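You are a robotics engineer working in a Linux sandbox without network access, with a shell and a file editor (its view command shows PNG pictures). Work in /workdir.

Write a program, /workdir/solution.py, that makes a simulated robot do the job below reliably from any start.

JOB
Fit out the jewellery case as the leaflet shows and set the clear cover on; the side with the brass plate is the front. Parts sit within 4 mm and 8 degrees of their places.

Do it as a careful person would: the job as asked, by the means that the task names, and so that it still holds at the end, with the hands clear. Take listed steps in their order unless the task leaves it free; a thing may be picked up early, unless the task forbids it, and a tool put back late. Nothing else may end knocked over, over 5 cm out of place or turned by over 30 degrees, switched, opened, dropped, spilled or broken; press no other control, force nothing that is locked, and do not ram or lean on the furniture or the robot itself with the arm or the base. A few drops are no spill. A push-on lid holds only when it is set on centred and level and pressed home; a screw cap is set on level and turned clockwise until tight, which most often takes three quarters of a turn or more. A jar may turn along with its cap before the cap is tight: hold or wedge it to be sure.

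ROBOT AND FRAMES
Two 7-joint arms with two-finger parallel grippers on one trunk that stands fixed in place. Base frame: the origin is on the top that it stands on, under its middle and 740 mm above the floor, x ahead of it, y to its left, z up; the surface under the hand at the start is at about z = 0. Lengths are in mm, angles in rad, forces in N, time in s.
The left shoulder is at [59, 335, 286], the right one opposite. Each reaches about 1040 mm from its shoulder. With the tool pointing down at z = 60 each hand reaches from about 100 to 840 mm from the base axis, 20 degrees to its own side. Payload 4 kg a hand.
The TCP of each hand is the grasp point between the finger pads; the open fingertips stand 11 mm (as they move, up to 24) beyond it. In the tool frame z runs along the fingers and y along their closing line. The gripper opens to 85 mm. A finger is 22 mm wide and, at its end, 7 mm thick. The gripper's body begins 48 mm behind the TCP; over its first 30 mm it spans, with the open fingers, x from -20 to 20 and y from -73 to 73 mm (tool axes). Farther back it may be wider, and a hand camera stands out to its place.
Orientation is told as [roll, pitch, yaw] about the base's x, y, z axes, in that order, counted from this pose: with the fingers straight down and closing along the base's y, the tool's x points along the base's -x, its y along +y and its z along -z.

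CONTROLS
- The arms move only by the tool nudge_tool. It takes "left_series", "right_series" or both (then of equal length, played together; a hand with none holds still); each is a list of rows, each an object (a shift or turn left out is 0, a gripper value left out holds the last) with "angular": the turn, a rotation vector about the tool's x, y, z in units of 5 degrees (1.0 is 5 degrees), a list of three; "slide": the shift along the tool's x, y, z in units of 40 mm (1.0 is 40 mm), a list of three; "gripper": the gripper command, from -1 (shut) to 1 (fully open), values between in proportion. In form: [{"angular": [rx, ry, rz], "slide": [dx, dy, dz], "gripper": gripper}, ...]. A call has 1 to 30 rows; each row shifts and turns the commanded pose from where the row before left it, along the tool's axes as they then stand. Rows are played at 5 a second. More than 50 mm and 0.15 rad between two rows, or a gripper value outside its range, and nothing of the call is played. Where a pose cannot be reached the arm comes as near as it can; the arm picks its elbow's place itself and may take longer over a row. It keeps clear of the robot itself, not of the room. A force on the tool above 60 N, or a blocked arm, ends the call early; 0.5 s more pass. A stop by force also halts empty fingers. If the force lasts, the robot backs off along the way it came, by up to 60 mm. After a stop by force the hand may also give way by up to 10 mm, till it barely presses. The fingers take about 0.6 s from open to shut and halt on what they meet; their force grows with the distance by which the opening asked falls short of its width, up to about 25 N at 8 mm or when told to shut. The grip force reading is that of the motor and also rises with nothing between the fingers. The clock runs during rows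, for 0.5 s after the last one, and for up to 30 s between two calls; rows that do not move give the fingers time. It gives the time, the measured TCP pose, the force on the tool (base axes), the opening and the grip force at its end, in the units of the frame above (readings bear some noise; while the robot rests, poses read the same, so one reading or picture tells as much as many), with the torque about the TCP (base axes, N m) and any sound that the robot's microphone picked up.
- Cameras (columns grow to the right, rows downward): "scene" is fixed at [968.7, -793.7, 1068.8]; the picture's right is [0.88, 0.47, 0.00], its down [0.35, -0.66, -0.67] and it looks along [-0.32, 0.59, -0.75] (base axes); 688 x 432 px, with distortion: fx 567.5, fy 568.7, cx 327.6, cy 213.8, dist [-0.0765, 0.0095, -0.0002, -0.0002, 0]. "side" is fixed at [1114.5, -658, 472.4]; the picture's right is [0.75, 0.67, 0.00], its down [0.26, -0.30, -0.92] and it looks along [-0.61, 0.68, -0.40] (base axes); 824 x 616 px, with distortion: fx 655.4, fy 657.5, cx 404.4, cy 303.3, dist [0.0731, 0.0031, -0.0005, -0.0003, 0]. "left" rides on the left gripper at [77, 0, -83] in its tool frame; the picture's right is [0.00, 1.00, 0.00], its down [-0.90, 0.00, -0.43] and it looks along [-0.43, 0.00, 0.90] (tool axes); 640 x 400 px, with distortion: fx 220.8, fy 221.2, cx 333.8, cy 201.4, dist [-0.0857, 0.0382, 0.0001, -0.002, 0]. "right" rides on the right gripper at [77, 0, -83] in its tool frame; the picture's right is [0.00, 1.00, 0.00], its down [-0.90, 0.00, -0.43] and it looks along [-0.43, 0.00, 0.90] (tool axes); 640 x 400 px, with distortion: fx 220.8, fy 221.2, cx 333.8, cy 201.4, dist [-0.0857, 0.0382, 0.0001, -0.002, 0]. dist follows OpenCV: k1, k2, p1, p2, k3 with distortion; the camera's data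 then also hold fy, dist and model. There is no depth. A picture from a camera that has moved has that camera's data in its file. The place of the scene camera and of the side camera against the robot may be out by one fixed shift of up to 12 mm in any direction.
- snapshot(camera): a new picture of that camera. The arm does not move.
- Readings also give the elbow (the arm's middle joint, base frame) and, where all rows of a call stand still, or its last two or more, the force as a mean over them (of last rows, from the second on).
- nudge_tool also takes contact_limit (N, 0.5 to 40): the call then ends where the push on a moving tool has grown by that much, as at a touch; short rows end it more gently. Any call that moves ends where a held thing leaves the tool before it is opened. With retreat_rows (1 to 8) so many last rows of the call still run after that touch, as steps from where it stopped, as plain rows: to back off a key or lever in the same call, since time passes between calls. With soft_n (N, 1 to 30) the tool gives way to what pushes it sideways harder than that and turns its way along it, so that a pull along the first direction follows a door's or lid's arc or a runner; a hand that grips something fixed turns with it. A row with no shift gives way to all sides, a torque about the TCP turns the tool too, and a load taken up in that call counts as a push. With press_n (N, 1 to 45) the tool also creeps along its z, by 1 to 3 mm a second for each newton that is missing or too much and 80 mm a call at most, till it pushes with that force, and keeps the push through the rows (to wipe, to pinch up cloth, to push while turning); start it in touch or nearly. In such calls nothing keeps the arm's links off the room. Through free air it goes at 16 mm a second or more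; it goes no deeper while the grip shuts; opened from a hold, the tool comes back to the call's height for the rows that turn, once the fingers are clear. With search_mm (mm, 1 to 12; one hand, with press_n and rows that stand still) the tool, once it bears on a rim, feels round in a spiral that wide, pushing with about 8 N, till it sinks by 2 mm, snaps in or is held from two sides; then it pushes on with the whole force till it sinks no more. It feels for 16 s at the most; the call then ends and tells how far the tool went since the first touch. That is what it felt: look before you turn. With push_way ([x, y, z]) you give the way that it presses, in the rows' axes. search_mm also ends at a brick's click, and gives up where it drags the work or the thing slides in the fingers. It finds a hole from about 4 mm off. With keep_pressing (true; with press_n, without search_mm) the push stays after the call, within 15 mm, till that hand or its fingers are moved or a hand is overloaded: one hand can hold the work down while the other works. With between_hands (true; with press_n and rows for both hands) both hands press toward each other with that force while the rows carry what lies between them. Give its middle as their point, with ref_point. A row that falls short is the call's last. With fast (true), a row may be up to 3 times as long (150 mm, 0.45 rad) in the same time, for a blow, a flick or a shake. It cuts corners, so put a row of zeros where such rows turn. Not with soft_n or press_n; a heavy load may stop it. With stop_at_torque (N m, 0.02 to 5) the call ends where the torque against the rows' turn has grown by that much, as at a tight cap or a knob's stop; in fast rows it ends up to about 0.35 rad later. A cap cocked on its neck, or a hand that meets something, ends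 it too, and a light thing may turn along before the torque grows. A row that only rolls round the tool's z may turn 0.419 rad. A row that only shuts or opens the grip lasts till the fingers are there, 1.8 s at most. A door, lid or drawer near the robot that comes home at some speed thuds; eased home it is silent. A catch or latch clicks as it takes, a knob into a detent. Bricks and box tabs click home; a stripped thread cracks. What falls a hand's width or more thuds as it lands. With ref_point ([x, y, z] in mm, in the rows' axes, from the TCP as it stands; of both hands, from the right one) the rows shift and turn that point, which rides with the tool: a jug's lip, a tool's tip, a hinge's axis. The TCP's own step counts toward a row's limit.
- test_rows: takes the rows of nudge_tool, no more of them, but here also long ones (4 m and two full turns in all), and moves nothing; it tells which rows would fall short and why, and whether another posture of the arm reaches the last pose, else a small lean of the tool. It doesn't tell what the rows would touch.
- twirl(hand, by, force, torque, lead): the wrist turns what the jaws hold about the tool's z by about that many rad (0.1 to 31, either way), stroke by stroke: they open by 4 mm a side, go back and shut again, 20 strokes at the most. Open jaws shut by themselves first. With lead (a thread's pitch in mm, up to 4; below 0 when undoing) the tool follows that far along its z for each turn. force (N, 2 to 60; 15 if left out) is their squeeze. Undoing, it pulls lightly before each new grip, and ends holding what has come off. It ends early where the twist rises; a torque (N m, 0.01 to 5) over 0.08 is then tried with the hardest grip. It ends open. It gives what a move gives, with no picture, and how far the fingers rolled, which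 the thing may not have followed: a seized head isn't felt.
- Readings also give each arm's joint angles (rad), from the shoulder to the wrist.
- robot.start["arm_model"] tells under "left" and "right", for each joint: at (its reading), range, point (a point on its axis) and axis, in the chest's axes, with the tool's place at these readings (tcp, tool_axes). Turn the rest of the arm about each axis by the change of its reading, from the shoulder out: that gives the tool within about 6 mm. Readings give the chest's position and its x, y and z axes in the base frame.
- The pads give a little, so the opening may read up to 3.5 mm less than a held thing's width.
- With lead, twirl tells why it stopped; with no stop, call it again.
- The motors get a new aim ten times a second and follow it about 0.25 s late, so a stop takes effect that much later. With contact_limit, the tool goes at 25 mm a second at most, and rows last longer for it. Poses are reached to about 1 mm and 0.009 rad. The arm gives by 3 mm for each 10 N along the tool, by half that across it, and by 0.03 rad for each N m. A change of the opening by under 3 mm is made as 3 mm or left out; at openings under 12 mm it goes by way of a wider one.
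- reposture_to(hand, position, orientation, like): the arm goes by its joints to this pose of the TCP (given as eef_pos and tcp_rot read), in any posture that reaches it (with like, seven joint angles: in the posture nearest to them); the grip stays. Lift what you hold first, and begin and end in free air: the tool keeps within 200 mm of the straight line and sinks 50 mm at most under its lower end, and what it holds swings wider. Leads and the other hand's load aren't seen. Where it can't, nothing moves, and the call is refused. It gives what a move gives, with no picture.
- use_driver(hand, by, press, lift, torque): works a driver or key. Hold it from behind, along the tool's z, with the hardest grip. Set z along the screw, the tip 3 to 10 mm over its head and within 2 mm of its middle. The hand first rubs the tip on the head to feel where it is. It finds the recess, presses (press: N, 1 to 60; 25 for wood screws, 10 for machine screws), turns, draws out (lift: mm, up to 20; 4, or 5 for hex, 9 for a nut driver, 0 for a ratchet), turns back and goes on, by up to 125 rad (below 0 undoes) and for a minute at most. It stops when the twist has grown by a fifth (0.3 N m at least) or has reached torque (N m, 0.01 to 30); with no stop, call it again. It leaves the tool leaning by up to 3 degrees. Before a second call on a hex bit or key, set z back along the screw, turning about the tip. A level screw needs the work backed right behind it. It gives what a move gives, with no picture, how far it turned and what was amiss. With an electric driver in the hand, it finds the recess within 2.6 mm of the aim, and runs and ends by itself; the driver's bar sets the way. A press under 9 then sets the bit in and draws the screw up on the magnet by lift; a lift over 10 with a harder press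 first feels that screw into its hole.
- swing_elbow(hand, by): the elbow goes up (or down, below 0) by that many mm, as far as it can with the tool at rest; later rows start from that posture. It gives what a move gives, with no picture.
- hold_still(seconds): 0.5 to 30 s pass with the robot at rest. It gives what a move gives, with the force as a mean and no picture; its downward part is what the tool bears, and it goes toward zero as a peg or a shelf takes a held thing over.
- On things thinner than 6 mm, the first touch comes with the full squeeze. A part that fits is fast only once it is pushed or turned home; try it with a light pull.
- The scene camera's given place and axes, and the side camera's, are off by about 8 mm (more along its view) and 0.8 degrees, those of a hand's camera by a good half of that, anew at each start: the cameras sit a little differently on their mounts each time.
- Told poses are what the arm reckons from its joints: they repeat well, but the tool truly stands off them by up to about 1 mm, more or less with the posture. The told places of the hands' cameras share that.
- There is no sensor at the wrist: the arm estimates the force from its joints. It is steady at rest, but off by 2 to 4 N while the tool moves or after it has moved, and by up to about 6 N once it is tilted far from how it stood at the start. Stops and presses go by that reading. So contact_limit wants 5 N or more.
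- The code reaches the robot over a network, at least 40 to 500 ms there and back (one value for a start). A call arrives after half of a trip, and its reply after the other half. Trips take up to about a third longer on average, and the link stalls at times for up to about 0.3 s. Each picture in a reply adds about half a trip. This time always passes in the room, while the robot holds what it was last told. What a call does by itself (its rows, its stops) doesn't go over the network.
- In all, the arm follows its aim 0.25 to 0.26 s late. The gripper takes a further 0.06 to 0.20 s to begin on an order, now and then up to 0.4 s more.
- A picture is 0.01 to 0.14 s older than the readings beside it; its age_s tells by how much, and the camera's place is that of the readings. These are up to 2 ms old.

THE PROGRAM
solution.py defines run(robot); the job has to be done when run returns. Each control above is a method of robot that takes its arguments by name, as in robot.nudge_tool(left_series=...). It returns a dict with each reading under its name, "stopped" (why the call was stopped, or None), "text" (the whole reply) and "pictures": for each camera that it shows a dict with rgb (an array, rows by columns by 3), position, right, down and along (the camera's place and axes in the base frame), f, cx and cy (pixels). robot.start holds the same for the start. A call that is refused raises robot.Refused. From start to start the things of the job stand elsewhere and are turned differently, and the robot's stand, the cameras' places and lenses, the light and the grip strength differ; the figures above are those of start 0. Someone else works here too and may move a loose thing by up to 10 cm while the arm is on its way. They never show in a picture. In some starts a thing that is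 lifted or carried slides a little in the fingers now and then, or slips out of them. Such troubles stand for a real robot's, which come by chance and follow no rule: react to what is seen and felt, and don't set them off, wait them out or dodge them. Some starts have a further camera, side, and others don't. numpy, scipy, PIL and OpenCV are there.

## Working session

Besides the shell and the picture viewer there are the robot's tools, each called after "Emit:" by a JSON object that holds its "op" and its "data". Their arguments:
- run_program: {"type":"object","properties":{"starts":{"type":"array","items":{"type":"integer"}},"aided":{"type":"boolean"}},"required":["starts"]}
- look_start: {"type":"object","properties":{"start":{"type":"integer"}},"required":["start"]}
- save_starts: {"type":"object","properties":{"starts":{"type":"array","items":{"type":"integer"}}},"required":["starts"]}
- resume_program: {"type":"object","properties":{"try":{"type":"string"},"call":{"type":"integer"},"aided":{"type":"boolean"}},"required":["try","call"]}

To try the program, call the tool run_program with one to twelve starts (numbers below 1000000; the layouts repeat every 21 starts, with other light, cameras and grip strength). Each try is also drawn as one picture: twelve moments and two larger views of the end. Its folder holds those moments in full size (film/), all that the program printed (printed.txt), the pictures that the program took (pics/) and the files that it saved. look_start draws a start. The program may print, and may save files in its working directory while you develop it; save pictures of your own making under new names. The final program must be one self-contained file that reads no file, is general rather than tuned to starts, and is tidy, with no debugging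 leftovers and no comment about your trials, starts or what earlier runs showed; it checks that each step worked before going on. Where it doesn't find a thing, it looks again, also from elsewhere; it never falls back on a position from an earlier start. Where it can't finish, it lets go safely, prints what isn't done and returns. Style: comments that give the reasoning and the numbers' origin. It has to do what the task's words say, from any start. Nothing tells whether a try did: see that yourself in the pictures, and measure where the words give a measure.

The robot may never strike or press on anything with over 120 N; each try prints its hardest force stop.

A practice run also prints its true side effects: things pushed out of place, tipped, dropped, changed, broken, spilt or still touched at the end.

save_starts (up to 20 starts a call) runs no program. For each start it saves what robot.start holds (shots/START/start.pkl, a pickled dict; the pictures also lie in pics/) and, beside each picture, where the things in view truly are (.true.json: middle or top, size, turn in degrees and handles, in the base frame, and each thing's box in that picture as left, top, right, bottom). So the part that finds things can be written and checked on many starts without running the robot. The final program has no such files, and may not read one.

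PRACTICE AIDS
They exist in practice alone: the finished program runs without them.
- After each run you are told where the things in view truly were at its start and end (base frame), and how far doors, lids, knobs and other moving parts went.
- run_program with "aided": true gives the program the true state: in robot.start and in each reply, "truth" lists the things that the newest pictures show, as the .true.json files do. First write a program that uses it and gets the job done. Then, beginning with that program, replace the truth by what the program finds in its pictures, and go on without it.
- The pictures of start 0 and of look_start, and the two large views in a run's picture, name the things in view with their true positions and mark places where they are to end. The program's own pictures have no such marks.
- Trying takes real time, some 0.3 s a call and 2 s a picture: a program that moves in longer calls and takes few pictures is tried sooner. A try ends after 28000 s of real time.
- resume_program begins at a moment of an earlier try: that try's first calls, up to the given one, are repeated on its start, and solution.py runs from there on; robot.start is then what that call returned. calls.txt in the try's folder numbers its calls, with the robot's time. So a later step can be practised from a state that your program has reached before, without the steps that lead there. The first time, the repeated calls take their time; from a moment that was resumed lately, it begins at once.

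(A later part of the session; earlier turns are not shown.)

View /workdir/runs/041_start244/film.png

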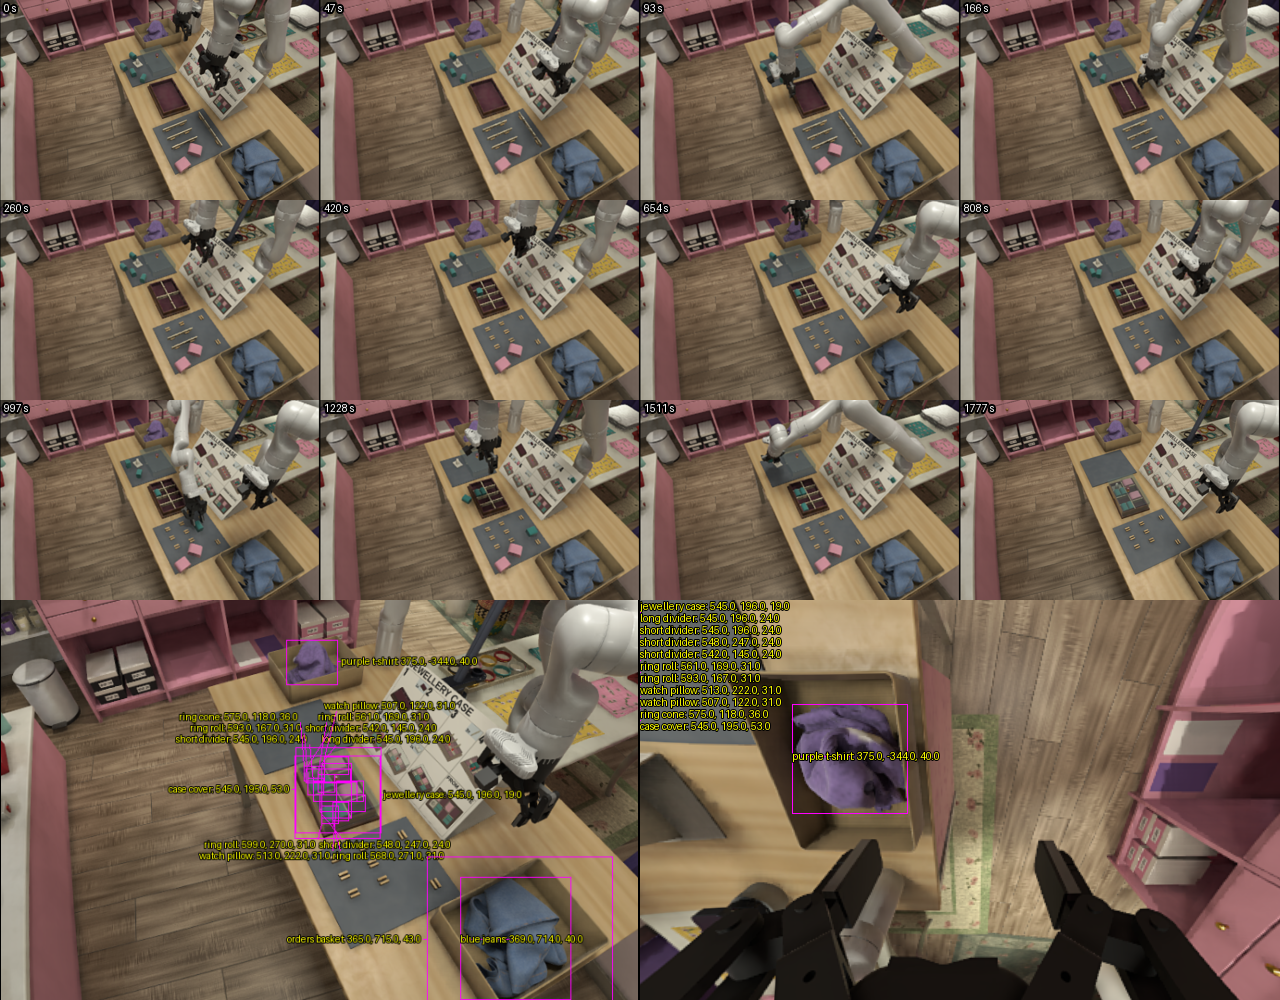

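```bash
cd /workdir; cmp solution.py dev_v13/final_v13.py && echo same; sed -n 1,420p solution.py
```

```text
same
"""Fits out the jewellery case as its leaflet shows and sets the clear cover on.

Everything is measured with the hands' cameras, by fitting the outlines of known shapes to the
pictures. Lengths are in mm and angles in rad; a pose is a 4 x 4 matrix in the base frame.
"""
import collections
import contextlib
import functools
import itertools
import math

import cv2
import numpy as np
from scipy.spatial import ConvexHull
from scipy.spatial.transform import Rotation

DEG = math.pi / 180
DOWN = np.diag([-1.0, 1.0, -1.0])  # the tool's axes at roll = pitch = yaw = 0
CAMERA = np.array([77.0, 0.0, -83.0])  # where a hand's camera sits, in the tool's frame
inv = np.linalg.inv
norm = np.linalg.norm


# ------------------------------------------------------------------------------------ poses

def pose(place=(0, 0, 0), axes=np.eye(3)):
    T = np.eye(4)
    T[:3, :3], T[:3, 3] = axes, place
    return T


def shift(x=0.0, y=0.0, z=0.0):
    return pose((x, y, z))


def turn(x=0.0, y=0.0, z=0.0):
    """The turn by a rotation vector, as a pose."""
    return pose(axes=Rotation.from_rotvec((x, y, z)).as_matrix())


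def apply(T, points):
    return np.asarray(points, float) @ T[:3, :3].T + T[:3, 3]


def rotvec(T):
    return Rotation.from_matrix(T[:3, :3]).as_rotvec()


def heading(v):
    return math.atan2(v[1], v[0])


def lean(T):
    """How far a pose's z is from upright."""
    return math.acos(np.clip(T[2, 2], -1, 1))


def pointing_down(place, yaw, tilt=0.0):
    """A tool pose; a tilt above 0 swings the fingers toward the side that the camera is on."""
    return shift(*place) @ turn(z=yaw) @ pose(axes=DOWN) @ turn(y=tilt)


def unit(v):
    return v / np.maximum(norm(v, axis=-1, keepdims=True), 1e-9)


def ramp(value, low, high):
    return np.clip((value - low) / (high - low), 0, 1)


# ----------------------------------------------------------------------------------- shapes

class Solid:
    """The convex hull of some points."""

    def __init__(self, points):
        self.points = np.array(points, float)
        self.hull = ConvexHull(self.points)
        self.planes = np.unique(self.hull.equations.round(6), axis=0)

    def edges(self):
        """Yields the two ends of each edge and the normals of the faces that meet there."""
        normals = self.hull.equations[:, :3]
        for i, (corners, others) in enumerate(zip(self.hull.simplices, self.hull.neighbors)):
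            for k, j in enumerate(others):
                if j > i and normals[i] @ normals[j] < 0.9999:
                    yield *self.points[np.delete(corners, k)], normals[i], normals[j]

    def wire(self):
        """Points along the edges, 5 mm apart at most."""
        return np.vstack([np.linspace(a, b, 2 + int(norm(b - a) / 5)) for a, b, _, _ in self.edges()])

    def distance(self, points):
        """Distance from the surface, below 0 inside; too small only off the corners."""
        return (points @ self.planes[:, :3].T + self.planes[:, 3]).max(axis=-1)

    def span(self, origin, rays):
        """Where origin + t * ray enters and leaves the solid; it misses where enters > leaves."""
        rate = rays @ self.planes[:, :3].T
        t = -(self.planes[:, :3] @ origin + self.planes[:, 3]) / np.where(rate == 0, 1e-12, rate)
        return np.where(rate < 0, t, -np.inf).max(axis=1), np.where(rate >= 0, t, np.inf).min(axis=1)


def box(xs, ys, zs):
    return Solid(list(itertools.product(xs, ys, zs)))


def lathe(*rings):
    """A solid of revolution about z, from (radius, z) pairs."""
    angles = np.arange(20) * math.pi / 10
    return Solid([(r * math.cos(a), r * math.sin(a), z) for r, z in rings for a in angles])


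def loaf(length, width, height, radius):
    """A block round its middle with flat ends across x and the two upper long edges rounded."""
    arc = [(width / 2 - radius * (1 - math.cos(a)), height / 2 - radius * (1 - math.sin(a)))
           for a in np.linspace(0, math.pi / 2, 7)]
    profile = arc + [(width / 2, -height / 2)]
    return Solid([(x, s * y, z) for x in (-length / 2, length / 2) for s in (-1, 1) for y, z in profile])


class Shape:
    """A rigid thing made of convex solids, with sample points along its edges."""

    def __init__(self, name, colour, solids, spacing=3.0):
        self.name, self.colour, self.solids = name, colour, solids
        self.corners = np.vstack([s.points for s in solids])
        self.low, self.high = self.corners.min(axis=0), self.corners.max(axis=0)
        self.middle, self.radius = (self.low + self.high) / 2, norm(self.high - self.low) / 2
        samples = []
        for solid in solids:
            for a, b, one, other in solid.edges():
                count = max(1, round(norm(b - a) / spacing))
                samples += [(a + (b - a) * (k + 0.5) / count, unit(b - a), one, other) for k in range(count)]
        points, _, one, other = samples = np.array(samples).transpose(1, 0, 2)
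        # Of the four quarters round a real edge one is filled (a ridge) or three are (a nook).
        filled = sum(self.distance(points + 0.2 * (i * one + j * other)) < 0
                     for i in (-1, 1) for j in (-1, 1))
        self.sharp = (one * other).sum(axis=1) < 0.7
        real = np.where(self.sharp, filled % 2 == 1, self.distance(points + 0.1 * (one + other)) > 0)
        self.points, self.along, self.one, self.other = samples[:, real]
        self.sharp = self.sharp[real]

    def distance(self, points):
        return np.min([s.distance(points) for s in self.solids], axis=0)

    def skin(self):
        """Points spread evenly over the surface, and the normals there, as long as each one's share of it."""
        corners = np.vstack([s.points[s.hull.simplices] for s in self.solids])
        normals = np.vstack([s.hull.equations[:, :3] for s in self.solids])
        areas = norm(np.cross(corners[:, 1] - corners[:, 0], corners[:, 2] - corners[:, 0]), axis=1) / 2
        which = np.searchsorted(np.cumsum(areas), np.linspace(0, areas.sum(), 300, endpoint=False))
        points = np.einsum("ij,ijk->ik", np.random.default_rng(0).dirichlet((1, 1, 1), 300), corners[which])
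        outer = self.distance(points + 0.1 * normals[which]) > 0
        return points[outer], normals[which][outer] / outer.sum()

    def blocks(self, origin, points, reach=1.0):
        """Which sight lines from origin meet the shape before reach times the way to the points."""
        met = np.zeros(len(points), bool)
        for solid in self.solids:
            enters, leaves = solid.span(origin, points - origin)
            met |= (enters < leaves - 1e-4) & (enters < reach) & (leaves > 0)
        return met

    def outline(self, origin, pixel):
        """The edge samples seen from origin, given the angle that a pixel takes up.

        Gives their indices, the way across each edge (outward on the contour), and which lie on
        the contour. Inner edges within 3.5 pixels of the contour would be taken for it.
        """
        rays = self.points - origin
        facing = (rays * self.one).sum(axis=1) < 0, (rays * self.other).sum(axis=1) < 0
        index = np.flatnonzero(np.where(self.sharp, facing[0] | facing[1], facing[0] != facing[1]))
        points, rays = self.points[index], rays[index]
        across = unit(np.cross(rays, self.along[index]))
        across *= np.where((across * (self.one + self.other)[index]).sum(axis=1) < 0, -1, 1)[:, None]
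        step = across * pixel * norm(rays, axis=1, keepdims=True)
        contour = ~self.blocks(origin, points + 0.3 * step, np.inf)
        inner = self.blocks(origin, points + 3.5 * step, np.inf) & self.blocks(origin, points - 3.5 * step, np.inf)
        keep = ~self.blocks(origin, points, 0.995) & (contour | inner & self.sharp[index])
        return index[keep], across[keep], contour[keep]


class Thing:
    """A shape at a pose."""

    def __init__(self, shape, T):
        self.shape, self.T = shape, T

    @property
    def middle(self):
        return apply(self.T, self.shape.middle)

    @property
    def top(self):
        return apply(self.T, self.shape.corners)[:, 2].max()

    def distance(self, points):
        return self.shape.distance(apply(inv(self.T), points))

    def near_sight(self, origin, target, radius):
        """Whether it comes within radius of the straight line from origin to target."""
        way = target - origin
        along = np.clip((self.middle - origin) @ way / max(way @ way, 1e-9), 0, 1)
        return norm(origin + along * way - self.middle) < radius + self.shape.radius


def tip_reach(gap):
    """How far the fingertips stand beyond the TCP: they swing on 57 mm links, 11 mm when open."""
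    return math.sqrt(57 ** 2 - (gap / 2 - 5.5) ** 2) - 32.4


def gripper(gap):
    """The gripper at an opening, in the tool frame, traced from the hand cameras' pictures."""
    tip, face = tip_reach(gap), gap / 2
    solids = [box((-38, 38), (-45, 45), (-170, -66)), box((-20, 20), (-45, 45), (-70, -48))]
    for side in (-1, 1):
        def slices(*rows):
            return Solid([(x, side * y, z) for half, ys, z in rows for x in (-half, half) for y in ys])
        solids += [slices((11, (face, face + 7.5), tip), (11, (face, face + 7.5), tip - 38)),
                   slices((7, (face, face + 7.5), tip - 8), (7, (face, face + 15), tip - 38)),
                   slices((14, (face + 1, face + 15), tip - 37), (14, (face + 1, face + 33), tip - 47),
                          (14, (face + 1, face + 33), tip - 57)),
                   slices((20, (face + 1, face + 15), tip - 40), (20, (face + 1, face + 33), tip - 52),
                          (20, (6, 70), -80))]
    return solids


# The sizes of the kit were measured by fitting these shapes to close pictures from many sides.
# The case's frame lies under its middle, with x along its length and the brass plate toward -y.
BOARD, PLINTH, RIM, FLOOR = 6.0, 10.0, 38.0, 12.3
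CASE = Shape("case", "dark", [
    box((-117, 117), (-82, 82), (0, PLINTH)), box((-100, 100), (-65, 65), (PLINTH, FLOOR)),
    *(box((-106.2, 106.2), (s * 65, s * 71.2), (PLINTH, RIM)) for s in (-1, 1)),
    *(box((s * 100, s * 106.2), (-65, 65), (PLINTH, RIM)) for s in (-1, 1))], spacing=4)
LONG = Shape("long divider", "wood", [box((-102.5, 102.5), (-2, 2), (-12, 0)), *(
    box(xs, (-2, 2), (0, 12)) for xs in ((-102.5, -53.5), (-48.5, -2.5), (2.5, 48.5), (53.5, 102.5)))], spacing=2)
SHORT = Shape("short divider", "wood", [box((-67.5, 67.5), (-2, 2), (0.5, 12)), *(
    box(xs, (-2, 2), (-12, 0.5)) for xs in ((-67.5, -2.5), (2.5, 67.5)))], spacing=2)
ROLL = Shape("ring roll", "teal", [loaf(44.2, 30, 36.8, 13.5)], spacing=2)
PILLOW = Shape("watch pillow", "pink", [loaf(44.2, 59.8, 36.8, 14)], spacing=2)
CONE = Shape("ring cone", "white", [box((-22.3, 22.3), (-30, 30), (0, 6)),
                                    lathe((11.8, 6), (7.9, 41), (4.1, 46.5))], spacing=2)
KNOB = Shape("knob", "red", [lathe((7, 62.4), (11, 66.4), (11, 78), (7, 82))], spacing=2)
COVER = Shape("cover", "glass", [box((-111.7, 111.7), (-77, 77), (0, 55)), *KNOB.solids], spacing=3)
BASKET = Shape("basket", "dark", [Solid([(x * (141 + z / 17), y * (106 + z / 17), z)
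                                         for x in (-1, 1) for y in (-1, 1) for z in (0, 85)])], spacing=8)
PLATE = Shape("board", "board", [box((-150, 150), (-125, 125), (0, BOARD))], spacing=5)
POSTS = [*((-105, y, 9, 12) for y in (-75, 75)), *((x, y, 12, 9) for x in (5, 85) for y in (-85, -35, 15))]
RACK = Shape("rack", "board", PLATE.solids + [box((x - dx, x + dx), (y - dy, y + dy), (BOARD, 15))
                                              for x, y, dx, dy in POSTS], spacing=50)
DIVIDERS = LONG, SHORT

# The leaflet's steps in their order: each part with its seat in the case's frame. Dividers at
# x = 0 and +-51 and at y = 0 leave cells of 47 x 63 mm inside the lining.
STEPS = [(LONG, shift(0, 0, FLOOR + 12)),
         *((SHORT, shift(x, 0, FLOOR + 12) @ turn(z=math.pi / 2)) for x in (0, -51, 51)),
         *((ROLL, shift(x, y, FLOOR + 18.4)) for x in (-25.5, 76.5) for y in (-49.5, -18)),
         (CONE, shift(-76.5, -33.5, FLOOR)),
         *((PILLOW, shift(x, 33.5, FLOOR + 18.4)) for x in (-76.5, 25.5)),
         (COVER, shift(0, 0, FLOOR))]


@functools.lru_cache(None)
def case_with(dividers):
    """The case and its first so many dividers as one shape: their bright edges are the clearest."""
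    solids = [Solid(apply(seat, solid.points)) for shape, seat in STEPS[:dividers] for solid in shape.solids]
    return Shape("case", "dark", CASE.solids + solids, spacing=4)

# ---------------------------------------------------------------------------------- pictures

class Eye:
    """What is known about one hand's camera at this start."""

    def __init__(self):
        self.fix = np.eye(4)  # from its told pose to its true one
        self.doubt = 7.0      # how far off it may still be
        self.table = None     # the table's colour as it sees it, for its white balance


class View:
    """One picture of a hand's camera, with the tool's pose and opening at the time."""

    def __init__(self, picture, eye, tool, gap):
        # The tool's reading strays by up to 1 mm against the camera's, so a held part is tied to the latter.
        self.eye, self.gap, self.tool = eye, gap, pose(picture["position"], tool[:3, :3]) @ shift(*-CAMERA)
        self.rgb = np.asarray(picture["rgb"], np.float32)
        axes = np.stack([picture["right"], picture["down"], picture["along"]], axis=1)
        self.told = pose(picture["position"], Rotation.from_matrix(axes).as_matrix())
        self.focal = np.array([picture["f"], picture.get("fy", picture["f"])])
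        self.centre = np.array([picture["cx"], picture["cy"]])
        self.dist = picture.get("dist", (0, 0, 0, 0, 0))
        self.maps = {}
        if eye.table is None:
            eye.table = self.table_colour()

    @property
    def pose(self):
        return self.told @ self.eye.fix

    def pixels(self, local):
        """Where points given in the camera's frame show, by OpenCV's lens model."""
        k1, k2, p1, p2, k3 = self.dist
        x, y = np.moveaxis(np.clip(local[..., :2] / np.maximum(local[..., 2:], 1.0), -3, 3), -1, 0)
        r2 = x * x + y * y
        radial = 1 + r2 * (k1 + r2 * (k2 + r2 * k3))
        bent = (x * radial + 2 * p1 * x * y + p2 * (r2 + 2 * x * x),
                y * radial + p1 * (r2 + 2 * y * y) + 2 * p2 * x * y)
        return np.stack(bent, axis=-1) * self.focal + self.centre

    def project(self, points):
        return self.pixels(apply(inv(self.pose), points))

    @staticmethod
    def read(image, pixels):
        """An image's values at pixels, interpolated; 0 outside."""
        flat = pixels.reshape(-1, 2).astype(np.float32)
        grid = np.resize(flat, (len(flat) // 1024 + 1, 1024, 2))  # remap takes only so many columns
        values = cv2.remap(image, grid, None, cv2.INTER_LINEAR).reshape(-1, *image.shape[2:])
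        return values[:len(flat)].reshape(pixels.shape[:-1] + image.shape[2:])

    def silhouette(self, solids, T):
        """A picture that is 1 where solids at the pose T show."""
        mask = np.zeros(self.rgb.shape[:2], np.float32)
        for solid in solids:
            local = apply(inv(self.pose) @ T, solid.wire)
            pixels = self.pixels(local[local[:, 2] > 25]).clip(-900, 1500).astype(np.int32)
            if len(pixels):
                cv2.fillConvexPoly(mask, cv2.convexHull(pixels), 1)
        return mask

    def free(self, pixels):
        """Which pixels lie in the picture and clear of the hand's own fingers."""
        key = "free", self.eye.doubt
        if key not in self.maps:
            size = 2 * round(2.5 * self.eye.doubt) + 1  # a millimetre at the fingers is 2.5 pixels
            hidden = cv2.dilate(self.silhouette(gripper(self.gap), self.tool), np.ones((size, size)))
            self.maps[key] = np.pad(1 - hidden[4:-4, 4:-4], 4)
        return self.read(self.maps[key], pixels) > 0.9

    def table_colour(self):
        """The median of the bright, warm pixels over the strip where the kit is laid out."""
        x, y = np.meshgrid(np.arange(330, 640, 6), np.arange(-450, 600, 6))
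        pixels = self.project(np.stack([x, y, 0 * x], axis=-1).reshape(-1, 3))
        logs = np.log(self.read(self.rgb, pixels[self.free(pixels)]) + 6)
        warm = (logs[:, 0] - logs[:, 2] > 0.2) & (logs[:, 1] - logs[:, 2] > 0.1)
        bright = logs[:, 1] > np.percentile(logs[:, 1], 55)
        return np.median(logs[warm & bright] if (warm & bright).sum() > 50 else logs[bright], axis=0)

    def ratios(self):
        """Log ratios against the table's colour: red - green, blue - green, and green."""
        rgb = cv2.GaussianBlur(self.rgb, (0, 0), 0.7)
        logs = np.log(rgb + 6) - self.eye.table
        red, blue, light = logs[..., 0] - logs[..., 1], logs[..., 2] - logs[..., 1], logs[..., 1]
        # In bright light a pillow's red is cut off at 255; nothing else that bright has as much blue.
        red[(rgb[..., 0] > 247) & (rgb[..., 1] < 245) & (blue > 0.28)] = 0.18
        table = light[(abs(red) < 0.05) & (abs(blue) < 0.07) & (light > -0.5)]
        return red, blue, light - (np.percentile(table, 70) if len(table) > 3000 else 0)  # the exposure varies

    def likeness(self, colour):
        """How much each pixel looks like a material, from 0 to 1.

        The ratios measure: rolls (-.7, .23, -.3), pillows (.18, .37, 0), the knob (.11, .31, -.5),
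        the lining (.33, .42, -.9), boards (-.18, .31, -.6), the cone (-.12, .2, .15). A divider's
        upturned faces are cream (-.08, .12, .1); its upright ones are as tan as the table.
        """
        if colour not in self.maps:
            red, blue, light = self.ratios
            magenta = ramp(red, -0.02, 0.1) * ramp(blue, 0.14, 0.28)
            self.maps[colour] = {
                "teal": lambda: ramp(red + 0.6 * blue, -0.11, -0.28),
                "pink": lambda: magenta * (0.6 + 0.4 * ramp(light, -1.1, -0.4)),
                "light pink": lambda: magenta * ramp(light, -0.95, -0.5),
                "red": lambda: ramp(red, -0.5, 0.5),  # the glass knob reddens whatever is behind it
                "pale": lambda: ramp(red, 0.1, 0.02) * ramp(red, -0.4, -0.3) * ramp(light, -1.3, -0.9),
                "dark": lambda: np.max([ramp(light, -0.1, -1.0), magenta, self.likeness("teal")], axis=0),
                "white": lambda: ramp(light, -0.5, -0.05) * ramp(blue, 0.06, 0.15) * ramp(red, 0.04, -0.03),
                "board": lambda: ramp(red, -0.05, -0.12) * ramp(red, -0.4, -0.3) * ramp(blue, 0.18, 0.26),
                "tan": lambda: ramp(blue, 0.27, 0.15) * ramp(red, -0.25, -0.15) * ramp(light, -1.6, -1.1),
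                "bare": lambda: np.maximum(self.likeness("board") * ramp(blue, 0.5, 0.42),
                                           self.likeness("tan") * ramp(light, -0.35, -0.2)),
                "cream": lambda: (ramp(blue - red, 0.06, 0.14) * ramp(red, 0.03, -0.02) * ramp(light, -1.0, -0.7)
                                  * np.maximum(ramp(blue - red, 0.38, 0.28), ramp(light, -0.1, 0.1))),
                # A board's edge blurs to cream too, in a line that the opening removes.
                "wood": lambda: np.maximum(0.55 * self.likeness("tan"),
                                           cv2.morphologyEx(self.likeness("cream"), cv2.MORPH_OPEN, np.ones((3, 3)))),
            }[colour]().astype(np.float32)
        return self.maps[colour]


def find_edges(view, shape, T, reach, others=()):
    """Looks within reach pixels of the outline of shape at pose T for the picture's edges.

    A wide search takes only the contour, where the shape's material ends. A narrow one takes any
    change of colour, which places an edge without bias. others are things that may hide it.
    Gives, for all samples in sight: their indices, normals in the picture, offsets, and strengths.
    """
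    camera = view.pose[:3, 3]
    index, across, contour = shape.outline(apply(inv(T), camera), 1 / view.focal[0])
    points = shape.points[index]
    world = apply(T, points)
    pixels = view.project(world)
    tangent = view.project(apply(T, points + 0.1 * shape.along[index])) - pixels
    normal = unit(tangent[:, ::-1] * (1, -1))
    normal *= np.sign(((view.project(apply(T, points + 0.1 * across)) - pixels) * normal).sum(axis=1))[:, None]
    wide = reach > 3 and shape.colour != "glass"
    keep = view.free(pixels) & (contour | (not wide))
    for other in others:
        if other.shape is not COVER and other.near_sight(camera, apply(T, shape.middle), shape.radius):
            back = inv(other.T)
            for nudge in (-1.5, 1.5):
                beside = world + nudge * across @ T[:3, :3].T
                keep &= ~other.shape.blocks(apply(back, camera), apply(back, beside), 0.97)
    index, pixels, normal = index[keep], pixels[keep], normal[keep]

    steps = np.arange(-reach - 1.5, reach + 1.51, 0.5)
    lines = pixels[:, None] + steps[:, None] * normal[:, None]
```

```bash
cd /workdir; sed -n 420,860p solution.py
```

```text
    lines = pixels[:, None] + steps[:, None] * normal[:, None]
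    image = view.likeness(shape.colour) if wide else view.rgb
    sideways = normal[:, None, ::-1] * (1, -1)
    profile = sum(view.read(image, lines + k * sideways) for k in (-1.5, 0, 1.5)) / 3
    change = profile[:, 4:] - profile[:, :-4]  # over 2 pixels, about the width of the blur
    strength = -60 * change if wide else norm(change, axis=-1)
    steps = steps[2:-2]
    peak = (strength[:, 1:-1] >= strength[:, :-2]) & (strength[:, 1:-1] >= strength[:, 2:])
    merit = peak * strength[:, 1:-1] * np.exp(-0.5 * (steps[1:-1] / reach) ** 2)
    best, rows = merit.argmax(axis=1) + 1, np.arange(len(index))
    before, top, after = (strength[rows, best + k] for k in (-1, 0, 1))
    offset = steps[best] + 0.25 * np.clip((before - after) / np.minimum(before - 2 * top + after, -1e-6), -2, 2)
    found = peak[rows, best - 1] & view.free(pixels + offset[:, None] * normal)
    return index, normal, offset, np.where(found, np.maximum(top, 0), 0)


# Spreads of a pose: three turns, three shifts. Hundreds of samples outweigh all but very small ones.
FREE = (0.3, 0.3, 0.5, 50, 50, 20)
FLAT = (0.0005, 0.0005, 0.5, 50, 50, 0.02)   # flat on something of known height
UPRIGHT = (0.002, 0.002, 0.5, 50, 50, 0.5)   # the same, with room for the arm's own error
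ROUND = (0.002, 0.002, 0.002, 50, 50, 15)    # a ball, whose turn doesn't show
MOUNT = (0.01, 0.01, 0.01, 4, 4, 8)          # a hand's camera: 0.5 degrees and 4 mm, more along its view


def fit(shape, views, T, spread, reaches=(10, 6, 4, 2.5, 2, 1.5), axes=np.eye(3), others=(), eye=None):
    """Moves the pose T till the shape's outline lies on the edges in the views.

    spread tells how far it may go, about and along axes. With eye, that camera's place on its
    mount is fitted too. Gives the pose and the share of the outline that lies on an edge.
    """
    prior, support = T, 0.0
    stiffness = 1 / np.square(np.r_[spread, MOUNT if eye else [1e-6] * 6])
    for reach in reaches:
        matches = [(view, *find_edges(view, shape, T, reach, others)) for view in views]
        aims = [view.project(apply(T, shape.points[index])) + offset[:, None] * normal
                for view, index, normal, offset, _ in matches]
        for width in (reach, 0.5 * reach, 0.3 * reach):
            gone = np.zeros(12)
            gone[:6] = np.r_[rotvec(T @ inv(prior)) @ axes, (T - prior)[:3, 3] @ axes]
            if eye:
                gone[6:] = np.r_[rotvec(eye.fix), eye.fix[:3, 3]]
            matrix, pull, hits = np.diag(stiffness), -stiffness * gone, []
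            for (view, index, normal, _, strength), aim in zip(matches, aims):
                world = apply(T, shape.points[index])
                local = apply(inv(view.pose), world)
                pixels = view.pixels(local)
                miss = ((aim - pixels) * normal).sum(axis=1)
                slope = np.stack([((view.pixels(local + step) - pixels) * normal).sum(axis=1) * 100
                                  for step in np.eye(3) / 100], axis=1)
                outer = slope @ view.pose[:3, :3].T
                jacobian = np.hstack([np.cross(world - T[:3, 3], outer) @ axes, outer @ axes,
                                      -np.cross(local, slope), -slope])
                # Neighbouring samples err alike, so each counts as a 1 pixel measurement at best.
                weight = ramp(strength, 3, 20) / (1 + (miss / width) ** 2) ** 2
                matrix += jacobian.T @ (jacobian * weight[:, None])
                pull += jacobian.T @ (weight * miss)
                hits.append((strength > 5) & (abs(miss) < max(1.0, 0.3 * reach)))
            step = np.linalg.solve(matrix, pull)
            T = pose(T[:3, 3] + axes @ step[3:6], turn(*axes @ step[:3])[:3, :3] @ T[:3, :3])
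            if eye:
                eye.fix = eye.fix @ shift(*step[9:]) @ turn(*step[6:9])
            hits = np.concatenate(hits)
            support = hits.sum() / max(len(hits), 25)
    return T, support


def crispness(shape, view, T):
    """How strong the edges right under an outline are: it tells which of two close edges is which."""
    _, _, offset, strength = find_edges(view, shape, T, 1.5)
    return (strength * np.exp(-offset ** 2)).sum()


def least_support(shape, views, T, others=()):
    """The share of an outline that lies on edges, of its worse direction: low if a fit slid along the other."""
    hits, ways = [], []
    for view in views:
        index, _, offset, strength = find_edges(view, shape, T, 1.5, others)
        hits.extend((strength > 10) & (abs(offset) < 1.2))
        ways.extend(np.argmax(abs(shape.along[index]), axis=1))
    hits, ways = np.array(hits), np.array(ways)
    return min((hits[ways == k].mean() for k in (0, 1) if (ways == k).sum() >= 15), default=0.0)


# ---------------------------------------------------------------------------- finding things

CELL = 2.0    # the grain of maps from above
FOUND = 0.45  # real things fit with merits over 0.6, look-alikes under 0.4
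SURE = 0.7    # a cushion fitted with the wrong side up stays under this
OVERTURN = turn(x=math.pi)

# What to look for from above: a material, the heights at which the thing is solid over its
# footprint (be it on the table or on a board), and the footprint's half length and width.
STANDING = {CASE: ("dark", (14, 35), (107, 72)), COVER: ("red", (78,), (8, 8)),
            LONG: ("tan", (8, 27), (103, 2.5)), SHORT: ("tan", (8, 27), (68, 2.5)),
            ROLL: ("teal", (10, 26), (22.5, 15.5)), PILLOW: ("pink", (10, 26), (22.5, 30.5)),
            CONE: ("white", (9,), (23, 30.5))}
FALLEN = {COVER: [("red", (z,), (8, 8)) for z in (95, 115)],
          **{shape: [("cream", (z,), (shape.high[0], half)) for z, half in ((8, 10), (30, 10), (28, 2.5), (40, 2.5), (56, 2.5))]
             for shape in DIVIDERS},
          **{shape: [(colour, (z,), (18, 18)) for z in (25, 55)]
             for shape, colour in ((ROLL, "teal"), (PILLOW, "light pink"), (CONE, "white"))}}


def map_from_above(views, colour, levels, region):
    """For each cell of a region, how much all the levels over it look like a material."""
    x, y = np.meshgrid(np.arange(*region[:2], CELL), np.arange(*region[2:], CELL))
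    total, count = np.zeros(x.shape, np.float32), np.zeros(x.shape, np.float32)
    for view in views:
        pixels = view.project(np.stack([np.stack([x, y, 0 * x + z], axis=-1) for z in levels]))
        weight = view.free(pixels).all(axis=0) / (1 + (np.hypot(x - view.pose[0, 3], y - view.pose[1, 3]) / 250) ** 4)
        total += weight * view.read(view.likeness(colour), pixels).min(axis=0)
        count += weight
    return x, y, total / np.maximum(count, 0.05)


def leaflet_edge(views):
    """The x of the leaflet's foot. Nothing else is white over its 420 mm, though the cover may glint as white."""
    x, y, white = map_from_above(views, "white", (2,), (200, 500, -500, 650))
    middle = y.flat[cv2.blur(white, (5, 210), borderType=cv2.BORDER_CONSTANT).argmax()]
    return float(np.max(x[cv2.blur(white * (abs(y - middle) < 210), (3, 100)) > 0.6], initial=230))


def find_baskets(views, back, boards):
    """The baskets at the bench's ends: outside each board, the first wall across the bare top."""
    _, y, bare = map_from_above(views, "bare", (0,), (back, back + 120, -750, 850))
    walls = y[cv2.blur(bare.mean(axis=1), (1, 10)).ravel() < 0.2, 0]
    edges = {side: max(side * board.middle[1] for board in boards) + PLATE.high[1] for side in (-1, 1)}
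    guesses = [shift(back, side * (min(beyond) + 116))
               for side in (-1, 1) for beyond in [side * walls[side * walls > edges[side] - 10]] if len(beyond)]
    return [Thing(BASKET, fit(BASKET, views, T, (0.0005, 0.0005, 0.002, 50, 50, 0.02), (14, 10, 6, 4, 2.5, 2))[0])
            for T in guesses]


def find_boards(views, region):
    """The two boards that the kit is laid out on; the rack is the one whose posts hide some of it."""
    x, y, board = map_from_above(views, "board", (BOARD,), region)
    match, poses = cv2.blur(board, tuple(int(size / CELL) for size in 2 * PLATE.high[:2]), borderType=cv2.BORDER_CONSTANT), []
    for _ in range(2):
        T = shift(x.flat[match.argmax()], y.flat[match.argmax()])
        poses.append(fit(PLATE, views, T, FLAT, (20, 14, 10, 6, 4, 2.5, 2))[0])
        match[abs(y - T[1, 3]) < 2 * PLATE.high[1]] = 0
    posts = np.array(POSTS)[:, :3] * (1, 1, 0)
    rack, other = min(((one @ turn(z=yaw), other) for one, other in (poses, poses[::-1]) for yaw in (0, math.pi)),
                      key=lambda pair: View.read(board, (apply(pair[0], posts)[:, :2] - region[::2]) / CELL).sum())
    return [Thing(RACK, rack), Thing(PLATE, other)]


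def footprints(views, region, most, colour, levels, half, others=()):
    """Up to most places (x, y, yaw, match) where the map from above matches a footprint that no other thing has."""
    x, y, likeness = map_from_above(views, colour, levels, region)
    cells, half = np.stack([x, y, 0 * x + levels[0]], axis=-1), np.array(half)
    steps = np.arange(-(norm(half) // CELL) - 12, norm(half) // CELL + 13) * CELL
    grid = np.stack([*np.meshgrid(steps, steps), np.zeros((len(steps),) * 2)], axis=-1)
    yaws, margin = np.arange(0, math.pi, 4 / norm(half)), 17 if colour == "dark" else 7  # the plinth is 10 wide
    match = []
    for yaw in yaws:
        local = apply(turn(z=-yaw), grid)[..., :2]
        outside = (abs(local) - half).max(axis=-1)
        inside, around = outside < 0, (outside > margin) & (outside < margin + 7)
        quarters = [around & (local * signs > 0).all(axis=-1) for signs in itertools.product((-1, 1), repeat=2)]
        match.append(cv2.filter2D(likeness, -1, inside / inside.sum())
                     - np.max([cv2.filter2D(likeness, -1, quarter / quarter.sum()) for quarter in quarters], axis=0))
    best, which = np.max(match, axis=0) * (x > region[0] + 20), np.argmax(match, axis=0)  # clear of the leaflet
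    for other in others:
        if other.shape not in (CASE, COVER) and other.top > levels[0] - 35:
            near = np.hypot(x - other.middle[0], y - other.middle[1]) < other.shape.radius + 4
            best[near] *= other.distance(cells[near] * (1, 1, 0) + other.middle * (0, 0, 1)) > 4
    places = []
    while len(places) < most and best.max() > 0.05:
        k = np.unravel_index(best.argmax(), best.shape)
        places.append((x[k], y[k], yaws[which[k]], best[k]))
        local = apply(inv(shift(x[k], y[k]) @ turn(z=yaws[which[k]])), cells)
        best[(abs(local[..., :2]) < half + 12).all(axis=-1)] = 0
    return places


def nearest_views(views, place, count):
    """The views that show a place, the closest first."""
    ring = np.add(place, [(0, 0, 0), (10, 10, 0), (10, -10, 0), (-10, 10, 0), (-10, -10, 0)])
    showing = [view for view in views if view.free(view.project(ring)).sum() >= 3]
    return sorted(showing, key=lambda view: norm(view.pose[:3, 3] - place))[:count]


def contrast(shape, views, T, others=()):
    """How much more a shape's contour has its material's colour inside than outside.

    Of a divider the worst quarter counts, so that a short one can't pass for the long one.
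    """
    values, quarters = [], []
    borders = np.array([-0.5, 0, 0.5] if shape in DIVIDERS else []) * shape.high[0]
    for view in views:
        index, normal, _, _ = find_edges(view, shape, T, 3.1, others)
        pixels, likeness = view.project(apply(T, shape.points[index])), view.likeness(shape.colour)
        inside = np.maximum(view.read(likeness, pixels - 1.3 * normal), view.read(likeness, pixels - 3 * normal))
        values.extend(inside - view.read(likeness, pixels + 2.5 * normal))
        quarters.extend(np.digitize(shape.points[index, 0], borders))
    values, quarters = np.array(values), np.array(quarters)
    return min((values[quarters == k].mean() for k in range(4) if (quarters == k).sum() > 4), default=1.0)


def topside(shape, views, T):
    """How much the faces that a part turns up have their colour; an empty cell is darker than a pillow."""
    colour = {ROLL: "teal", PILLOW: "light pink", CONE: "pale"}.get(shape, "cream")
    points, normals = shape.skin
    world = apply(T, points[unit(normals) @ T[2, :3] > 0.6])
    values = [view.read(view.likeness(colour), pixels)[view.free(pixels)]
              for view in views for pixels in [view.project(world)]]
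    return np.concatenate(values).sum() / max(sum(map(len, values)), 1)


def resting(shape, attitude, x, y, yaw, level):
    """The pose in which a shape, turned by attitude, lies on a level with its middle over x, y."""
    corners = apply(attitude, shape.corners)
    middle = (corners.min(axis=0) + corners.max(axis=0)) / 2
    return shift(x, y, level) @ turn(z=yaw) @ shift(-middle[0], -middle[1], -corners[:, 2].min()) @ attitude


def apart(shape, A, B):
    """The most that a corner of a shape differs between two poses."""
    return norm(apply(A, shape.corners) - apply(B, shape.corners), axis=1).max()


def laid_flat(shape, T, level):
    """The pose nearest to T in which a shape has one of its sides flat on a level."""
    k = np.argmax(abs(T[2, :3]))
    up = T[:3, k] * np.sign(T[2, k])
    T = pose(T[:3, 3], turn(*unit(np.cross(up, (0, 0, 1))) * math.acos(min(up[2], 1)))[:3, :3] @ T[:3, :3])
    return shift(z=level - apply(T, shape.corners)[:, 2].min()) @ T


def over_case(case, place):
    """Whether a place lies over the case's plinth."""
    return case.distance(np.array([*place[:2], PLINTH / 2])) < 0


def ground(views, place, others):
    """The levels that a thing over a place can lie on, by what is seen round it."""
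    if any(other.shape is CASE and over_case(other, place) for other in others):
        return [FLOOR, FLOOR + 24, RIM]
    angles = np.arange(24) * 15 * DEG
    ring = np.stack([place[0] + 40 * np.cos(angles), place[1] + 40 * np.sin(angles), 0 * angles + BOARD], axis=1)
    board, table = (sum(view.read(view.likeness(colour), view.project(ring)).sum() for view in views)
                    for colour in ("board", "tan"))
    return [0] * int(board < 1.5 * table + 2) + [BOARD] * int(board > 0.15 * table)


def tumble(shape, views, T, turns, others=()):
    """Searches at random round T, by about turns (about its axes), for the pose that covers most of its colour."""
    random, (points, normals), maps = np.random.default_rng(0), shape.skin, []
    for view in views:
        evidence = 2 * view.likeness(shape.colour) - 1
        for other in others:
            if other.shape.colour == shape.colour and other.near_sight(view.pose[:3, 3], T[:3, 3], shape.radius):
                evidence = np.minimum(evidence, 1 - view.silhouette(other.shape.solids, other.T))
        maps.append(evidence * view.free(np.moveaxis(np.indices(evidence.shape)[::-1], 0, -1)))
    places, axes = apply(T, [shape.middle]), T[None, :3, :3]
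    for scale in np.geomspace(1, 0.04, 12):
        parents = np.arange(400) % len(places)
        places = places[parents] + random.normal(0, 10 * scale, (400, 3))
        axes = axes[parents] @ Rotation.from_rotvec(random.normal(0, scale, (400, 3)) * turns).as_matrix()
        world = (points - shape.middle) @ axes.transpose(0, 2, 1) + places[:, None]
        outward, score = normals @ axes.transpose(0, 2, 1), 0
        for view, evidence in zip(views, maps):
            sight = view.pose[:3, 3] - world
            area = np.maximum((outward * sight).sum(axis=-1), 0) / norm(sight, axis=-1) ** 3
            score += (area * view.read(evidence, view.project(world))).sum(axis=1) * norm((view.pose - T)[:3, 3]) ** 2
        best = np.argsort(-score)[:20]
        places, axes = places[best], axes[best]
    return pose(places[0], axes[0]) @ shift(*-shape.middle)


def overturned(shape, views, T):
    """Whether a divider's slots are in the other edge than at the pose T; they are too small to sway a fit."""
    return sum(crispness(shape, view, T @ OVERTURN) - crispness(shape, view, T) for view in views) > 0


def askew(cover):
    """Whether the cover, at that pose, is too high to stand on a board or on the plinth."""
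    return cover[2, 3] > FLOOR + 5


def refit(shape, views, T, others=(), reaches=(6, 4, 2.5, 2, 1.5)):
    """Fits a thing that is about at T; gives its pose and a merit up to 1."""
    if shape is COVER:
        T, knob = fit(KNOB, views, T, ROUND, reaches, others=others)
        merit = knob * ramp(contrast(KNOB, views, T, others), 0.08, 0.26)  # look-alikes stay under 0.16
        if askew(T):  # it may lean, so the knob alone has to do
            return T, merit
        T, support = fit(COVER, views, T, (0.002, 0.002, 0.1, 5, 5, 1), (3, 2.5, 2, 1.5), others=others)
        return T, merit * min(1.0, 1.8 * support)
    T, support = fit(shape, views, T, FREE, reaches, others=others)
    # A free fit tilts by some degrees to please stray edges, so it has to beat a flat one clearly.
    results = [(T, support - 0.08)]
    for level in ground(views, apply(T, shape.middle), others):
        flat = laid_flat(shape, T, level)
        if abs(flat[2, 3] - T[2, 3]) < 10:
            results.append(fit(shape, views, flat, FLAT, (6, 4, 2.5, 2, 1.5), others=others))
    T, support = max(results, key=lambda result: result[1])
    # The least contrast of true fits; a tipped cone lies in its own shade.
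    usual = {ROLL: 0.75, PILLOW: 0.6, CONE: 0.45 if T[2, 2] > 0 else 0.33}.get(shape, 0.3)
    return T, support * ramp(contrast(shape, views, T, others), 0, usual) * ramp(topside(shape, views, T), 0.25, 0.62)


def fit_cover(views, knob, others=()):
    """Fits the cover with its knob about at that place; takes the turn that its faint edges agree with best."""
    T, _ = fit(KNOB, views, shift(*knob - KNOB.middle), ROUND, (8, 5, 3, 2), others=others)
    T = max((T @ turn(z=yaw) for yaw in np.arange(0, math.pi, 2 * DEG)),
            key=lambda T: sum(ramp(find_edges(view, COVER, T, 2.5)[3], 2, 8).sum() for view in views))
    return refit(COVER, views, T, others)


def fit_upright(shape, views, x, y, yaw, others=()):
    """Fits a thing that stands about x, y on a board; gives its pose and a merit up to 1."""
    best = np.eye(4), -1.0
    for k in (0,) if shape in DIVIDERS else (0, 2, 1, 3):
        T = resting(shape, np.eye(4), x, y, yaw + k * math.pi / 4, BOARD)
        result = refit(shape, views, fit(shape, views, T, UPRIGHT, (12, 8), others=others)[0], others)
        best = max(best, result, key=lambda result: result[1])
        if best[1] > SURE:
            break
    return best


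def fit_fallen(shape, views, T, others=()):
    """Fits a thing that lies about at T, turned in whichever way; gives its pose and a merit up to 1."""
    if shape in DIVIDERS:
        turns, flips = (1.5, 0.15, 0.1), [turn(x=k * math.pi / 2) for k in range(4)]
    else:
        turns, flips = 1.2, [pose(axes=axes) for axes in Rotation.create_group("O").as_matrix().round()
                             if tuple(axes[:, 0]) > tuple(-axes[:, 0])]
    # Colour gives the place and the rough lie; edges tell which of the like-shaped sides is which.
    middle, best = shift(*shape.middle), (tumble(shape, views, T, turns, others), -1.0)
    for _ in range(2):
        fits = [fit(shape, views, best[0] @ middle @ flip @ inv(middle), FREE, (9, 7, 4, 2.5, 2), others=others)
                for flip in flips]
        fits.sort(key=lambda result: -result[1] - contrast(shape, views, result[0], others))
        best = max(best, *(refit(shape, views, T, others) for T, _ in fits[:3]), key=lambda result: result[1])
    return best


def fit_about(shape, views, T, merit, others=()):
    """Looks for a better fit than the pose T with that merit, unless it is beyond doubt."""
    if merit > SURE or shape is COVER:
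        return T, merit
    fallen, better = fit_fallen(shape, views, T, others)
    return (fallen, better) if better > merit + 0.05 else (T, merit)


def search(shape, views, region, most, others=()):
    """Up to most things of a shape in a region that are none of the others: first standing, then fallen ones."""
    found, results = [], []
    for standing, looks, least in ((True, [STANDING[shape]], 0.6), (False, FALLEN[shape], FOUND)):
        known = [*others, *found]
        for look in looks if len(found) < most else ():
            for x, y, yaw, match in footprints(views, region, most - len(found) + (5 if standing else 2), *look, known):
                near = nearest_views(views, (x, y, look[1][-1]), 3)
                if near and shape is COVER:
                    results.append((*fit_cover(near, np.array([x, y, look[1][-1]]), known), match))
                elif near and standing:
                    results.append((*fit_upright(shape, near, x, y, yaw, known), match))
                elif near:
                    T = shift(x, y, look[1][-1] - 10 * (look[2][1] < 5)) @ turn(z=yaw) @ shift(*-shape.middle)
                    results.append((*fit_fallen(shape, near, T, known), match))
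        for T, merit, match in sorted(results, key=lambda result: -result[1] - 0.5 * result[2]):
            skin = apply(T, (KNOB if shape is COVER else shape).skin[0])
            if (merit > least and len(found) < most and skin[:, 2].min() > -8 and skin[:, 0].min() > region[0] - 10
                    and all((other.distance(skin) < 2).mean() < (0.7 if other.shape is CASE else 0.3) for other in (*others, *found))):
                if standing:
                    T, _ = fit_about(shape, nearest_views(views, apply(T, shape.middle), 3), T, merit + 0.1, [*others, *found])
                found.append(Thing(shape, T))
    return found


def sits(shape, views, seat, others):
    """Whether a part is seen at a pose, as it would be when fully down."""
    if shape is COVER:
        T, merit = refit(COVER, views, seat, others)
        return merit > FOUND and apart(COVER, T, seat) < 5
    T, support = max((fit(shape, views, seat, FLAT, (9, 6, 4, 2.5, 2, 1.5)[first:], others=others) for first in (3, 0)),
                     key=lambda result: result[1])
    colour = topside(shape, views, T)
    return (support > 0.6 and colour > 0.45 and apart(shape, T, seat) < 3.5
            and not (shape is LONG and overturned(shape, views, T)))


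# --------------------------------------------------------------------------------------- arms

class Trouble(Exception):
    """A step did not work; the job looks again and tries anew."""


class Arm:
    """One arm, with its camera and what it holds."""

    # From robot.start["arm_model"]: shoulder to elbow, elbow to wrist, wrist to TCP.
    UPPER, FORE, WRIST = 420.8, 314.3, 309.5
    REACH = 722.0  # from the shoulder to the wrist; the arm is straight at 735
    EASY = [-0.6, 0.2, 0.0, 1.6, 0.0, 1.4, 0.0]  # joint angles with the elbow up and every roll near its middle

    def __init__(self, robot, side, readings):
        self.robot, self.side, self.readings, self.eye = robot, side, readings, Eye()
        model = robot.start["arm_model"][side]
        self.shoulder = np.add(model["point"][1], robot.start["chest position"])
        self.roll_sign = -np.sign(np.dot(model["axis"][6], model["tool_axes"][2]))
        self.home = pointing_down((400, math.copysign(540, self.shoulder[1]), 320), math.pi)
        self.asked = self.load = None
        self.stuck = False
        self.aim, self.landings = self.tool, 1  # the commanded pose, and how many readings bear it out

    def read(self, name):
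        return np.array(self.readings[f"{self.side}_{name}"], float)

    @property
    def tool(self):
        return pose(self.read("eef_pos"), Rotation.from_euler("xyz", self.read("tcp_rot")).as_matrix() @ DOWN)

    @property
    def gap(self):
        return float(self.read("finger_gap"))

    @property
    def roll(self):
        return self.roll_sign * self.read("joint angles")[6]

    def call(self, control, **arguments):
        try:
            reply = getattr(self.robot, control)(**arguments)
        except self.robot.Refused as refusal:
            raise Trouble(f"{control} was refused: {refusal}") from refusal
        self.readings.update(reply)
        return reply

    def look(self):
        return View(self.call("snapshot", camera=self.side)["pictures"][self.side], self.eye, self.tool, self.gap)

    def wrist(self, T):
        """From the shoulder to the wrist, for a tool pose or an array of them."""
        return T[..., :3, 3] - self.WRIST * T[..., :3, 2] - self.shoulder

    def elbow(self, T):
        """From the shoulder to the elbow at its highest."""
```

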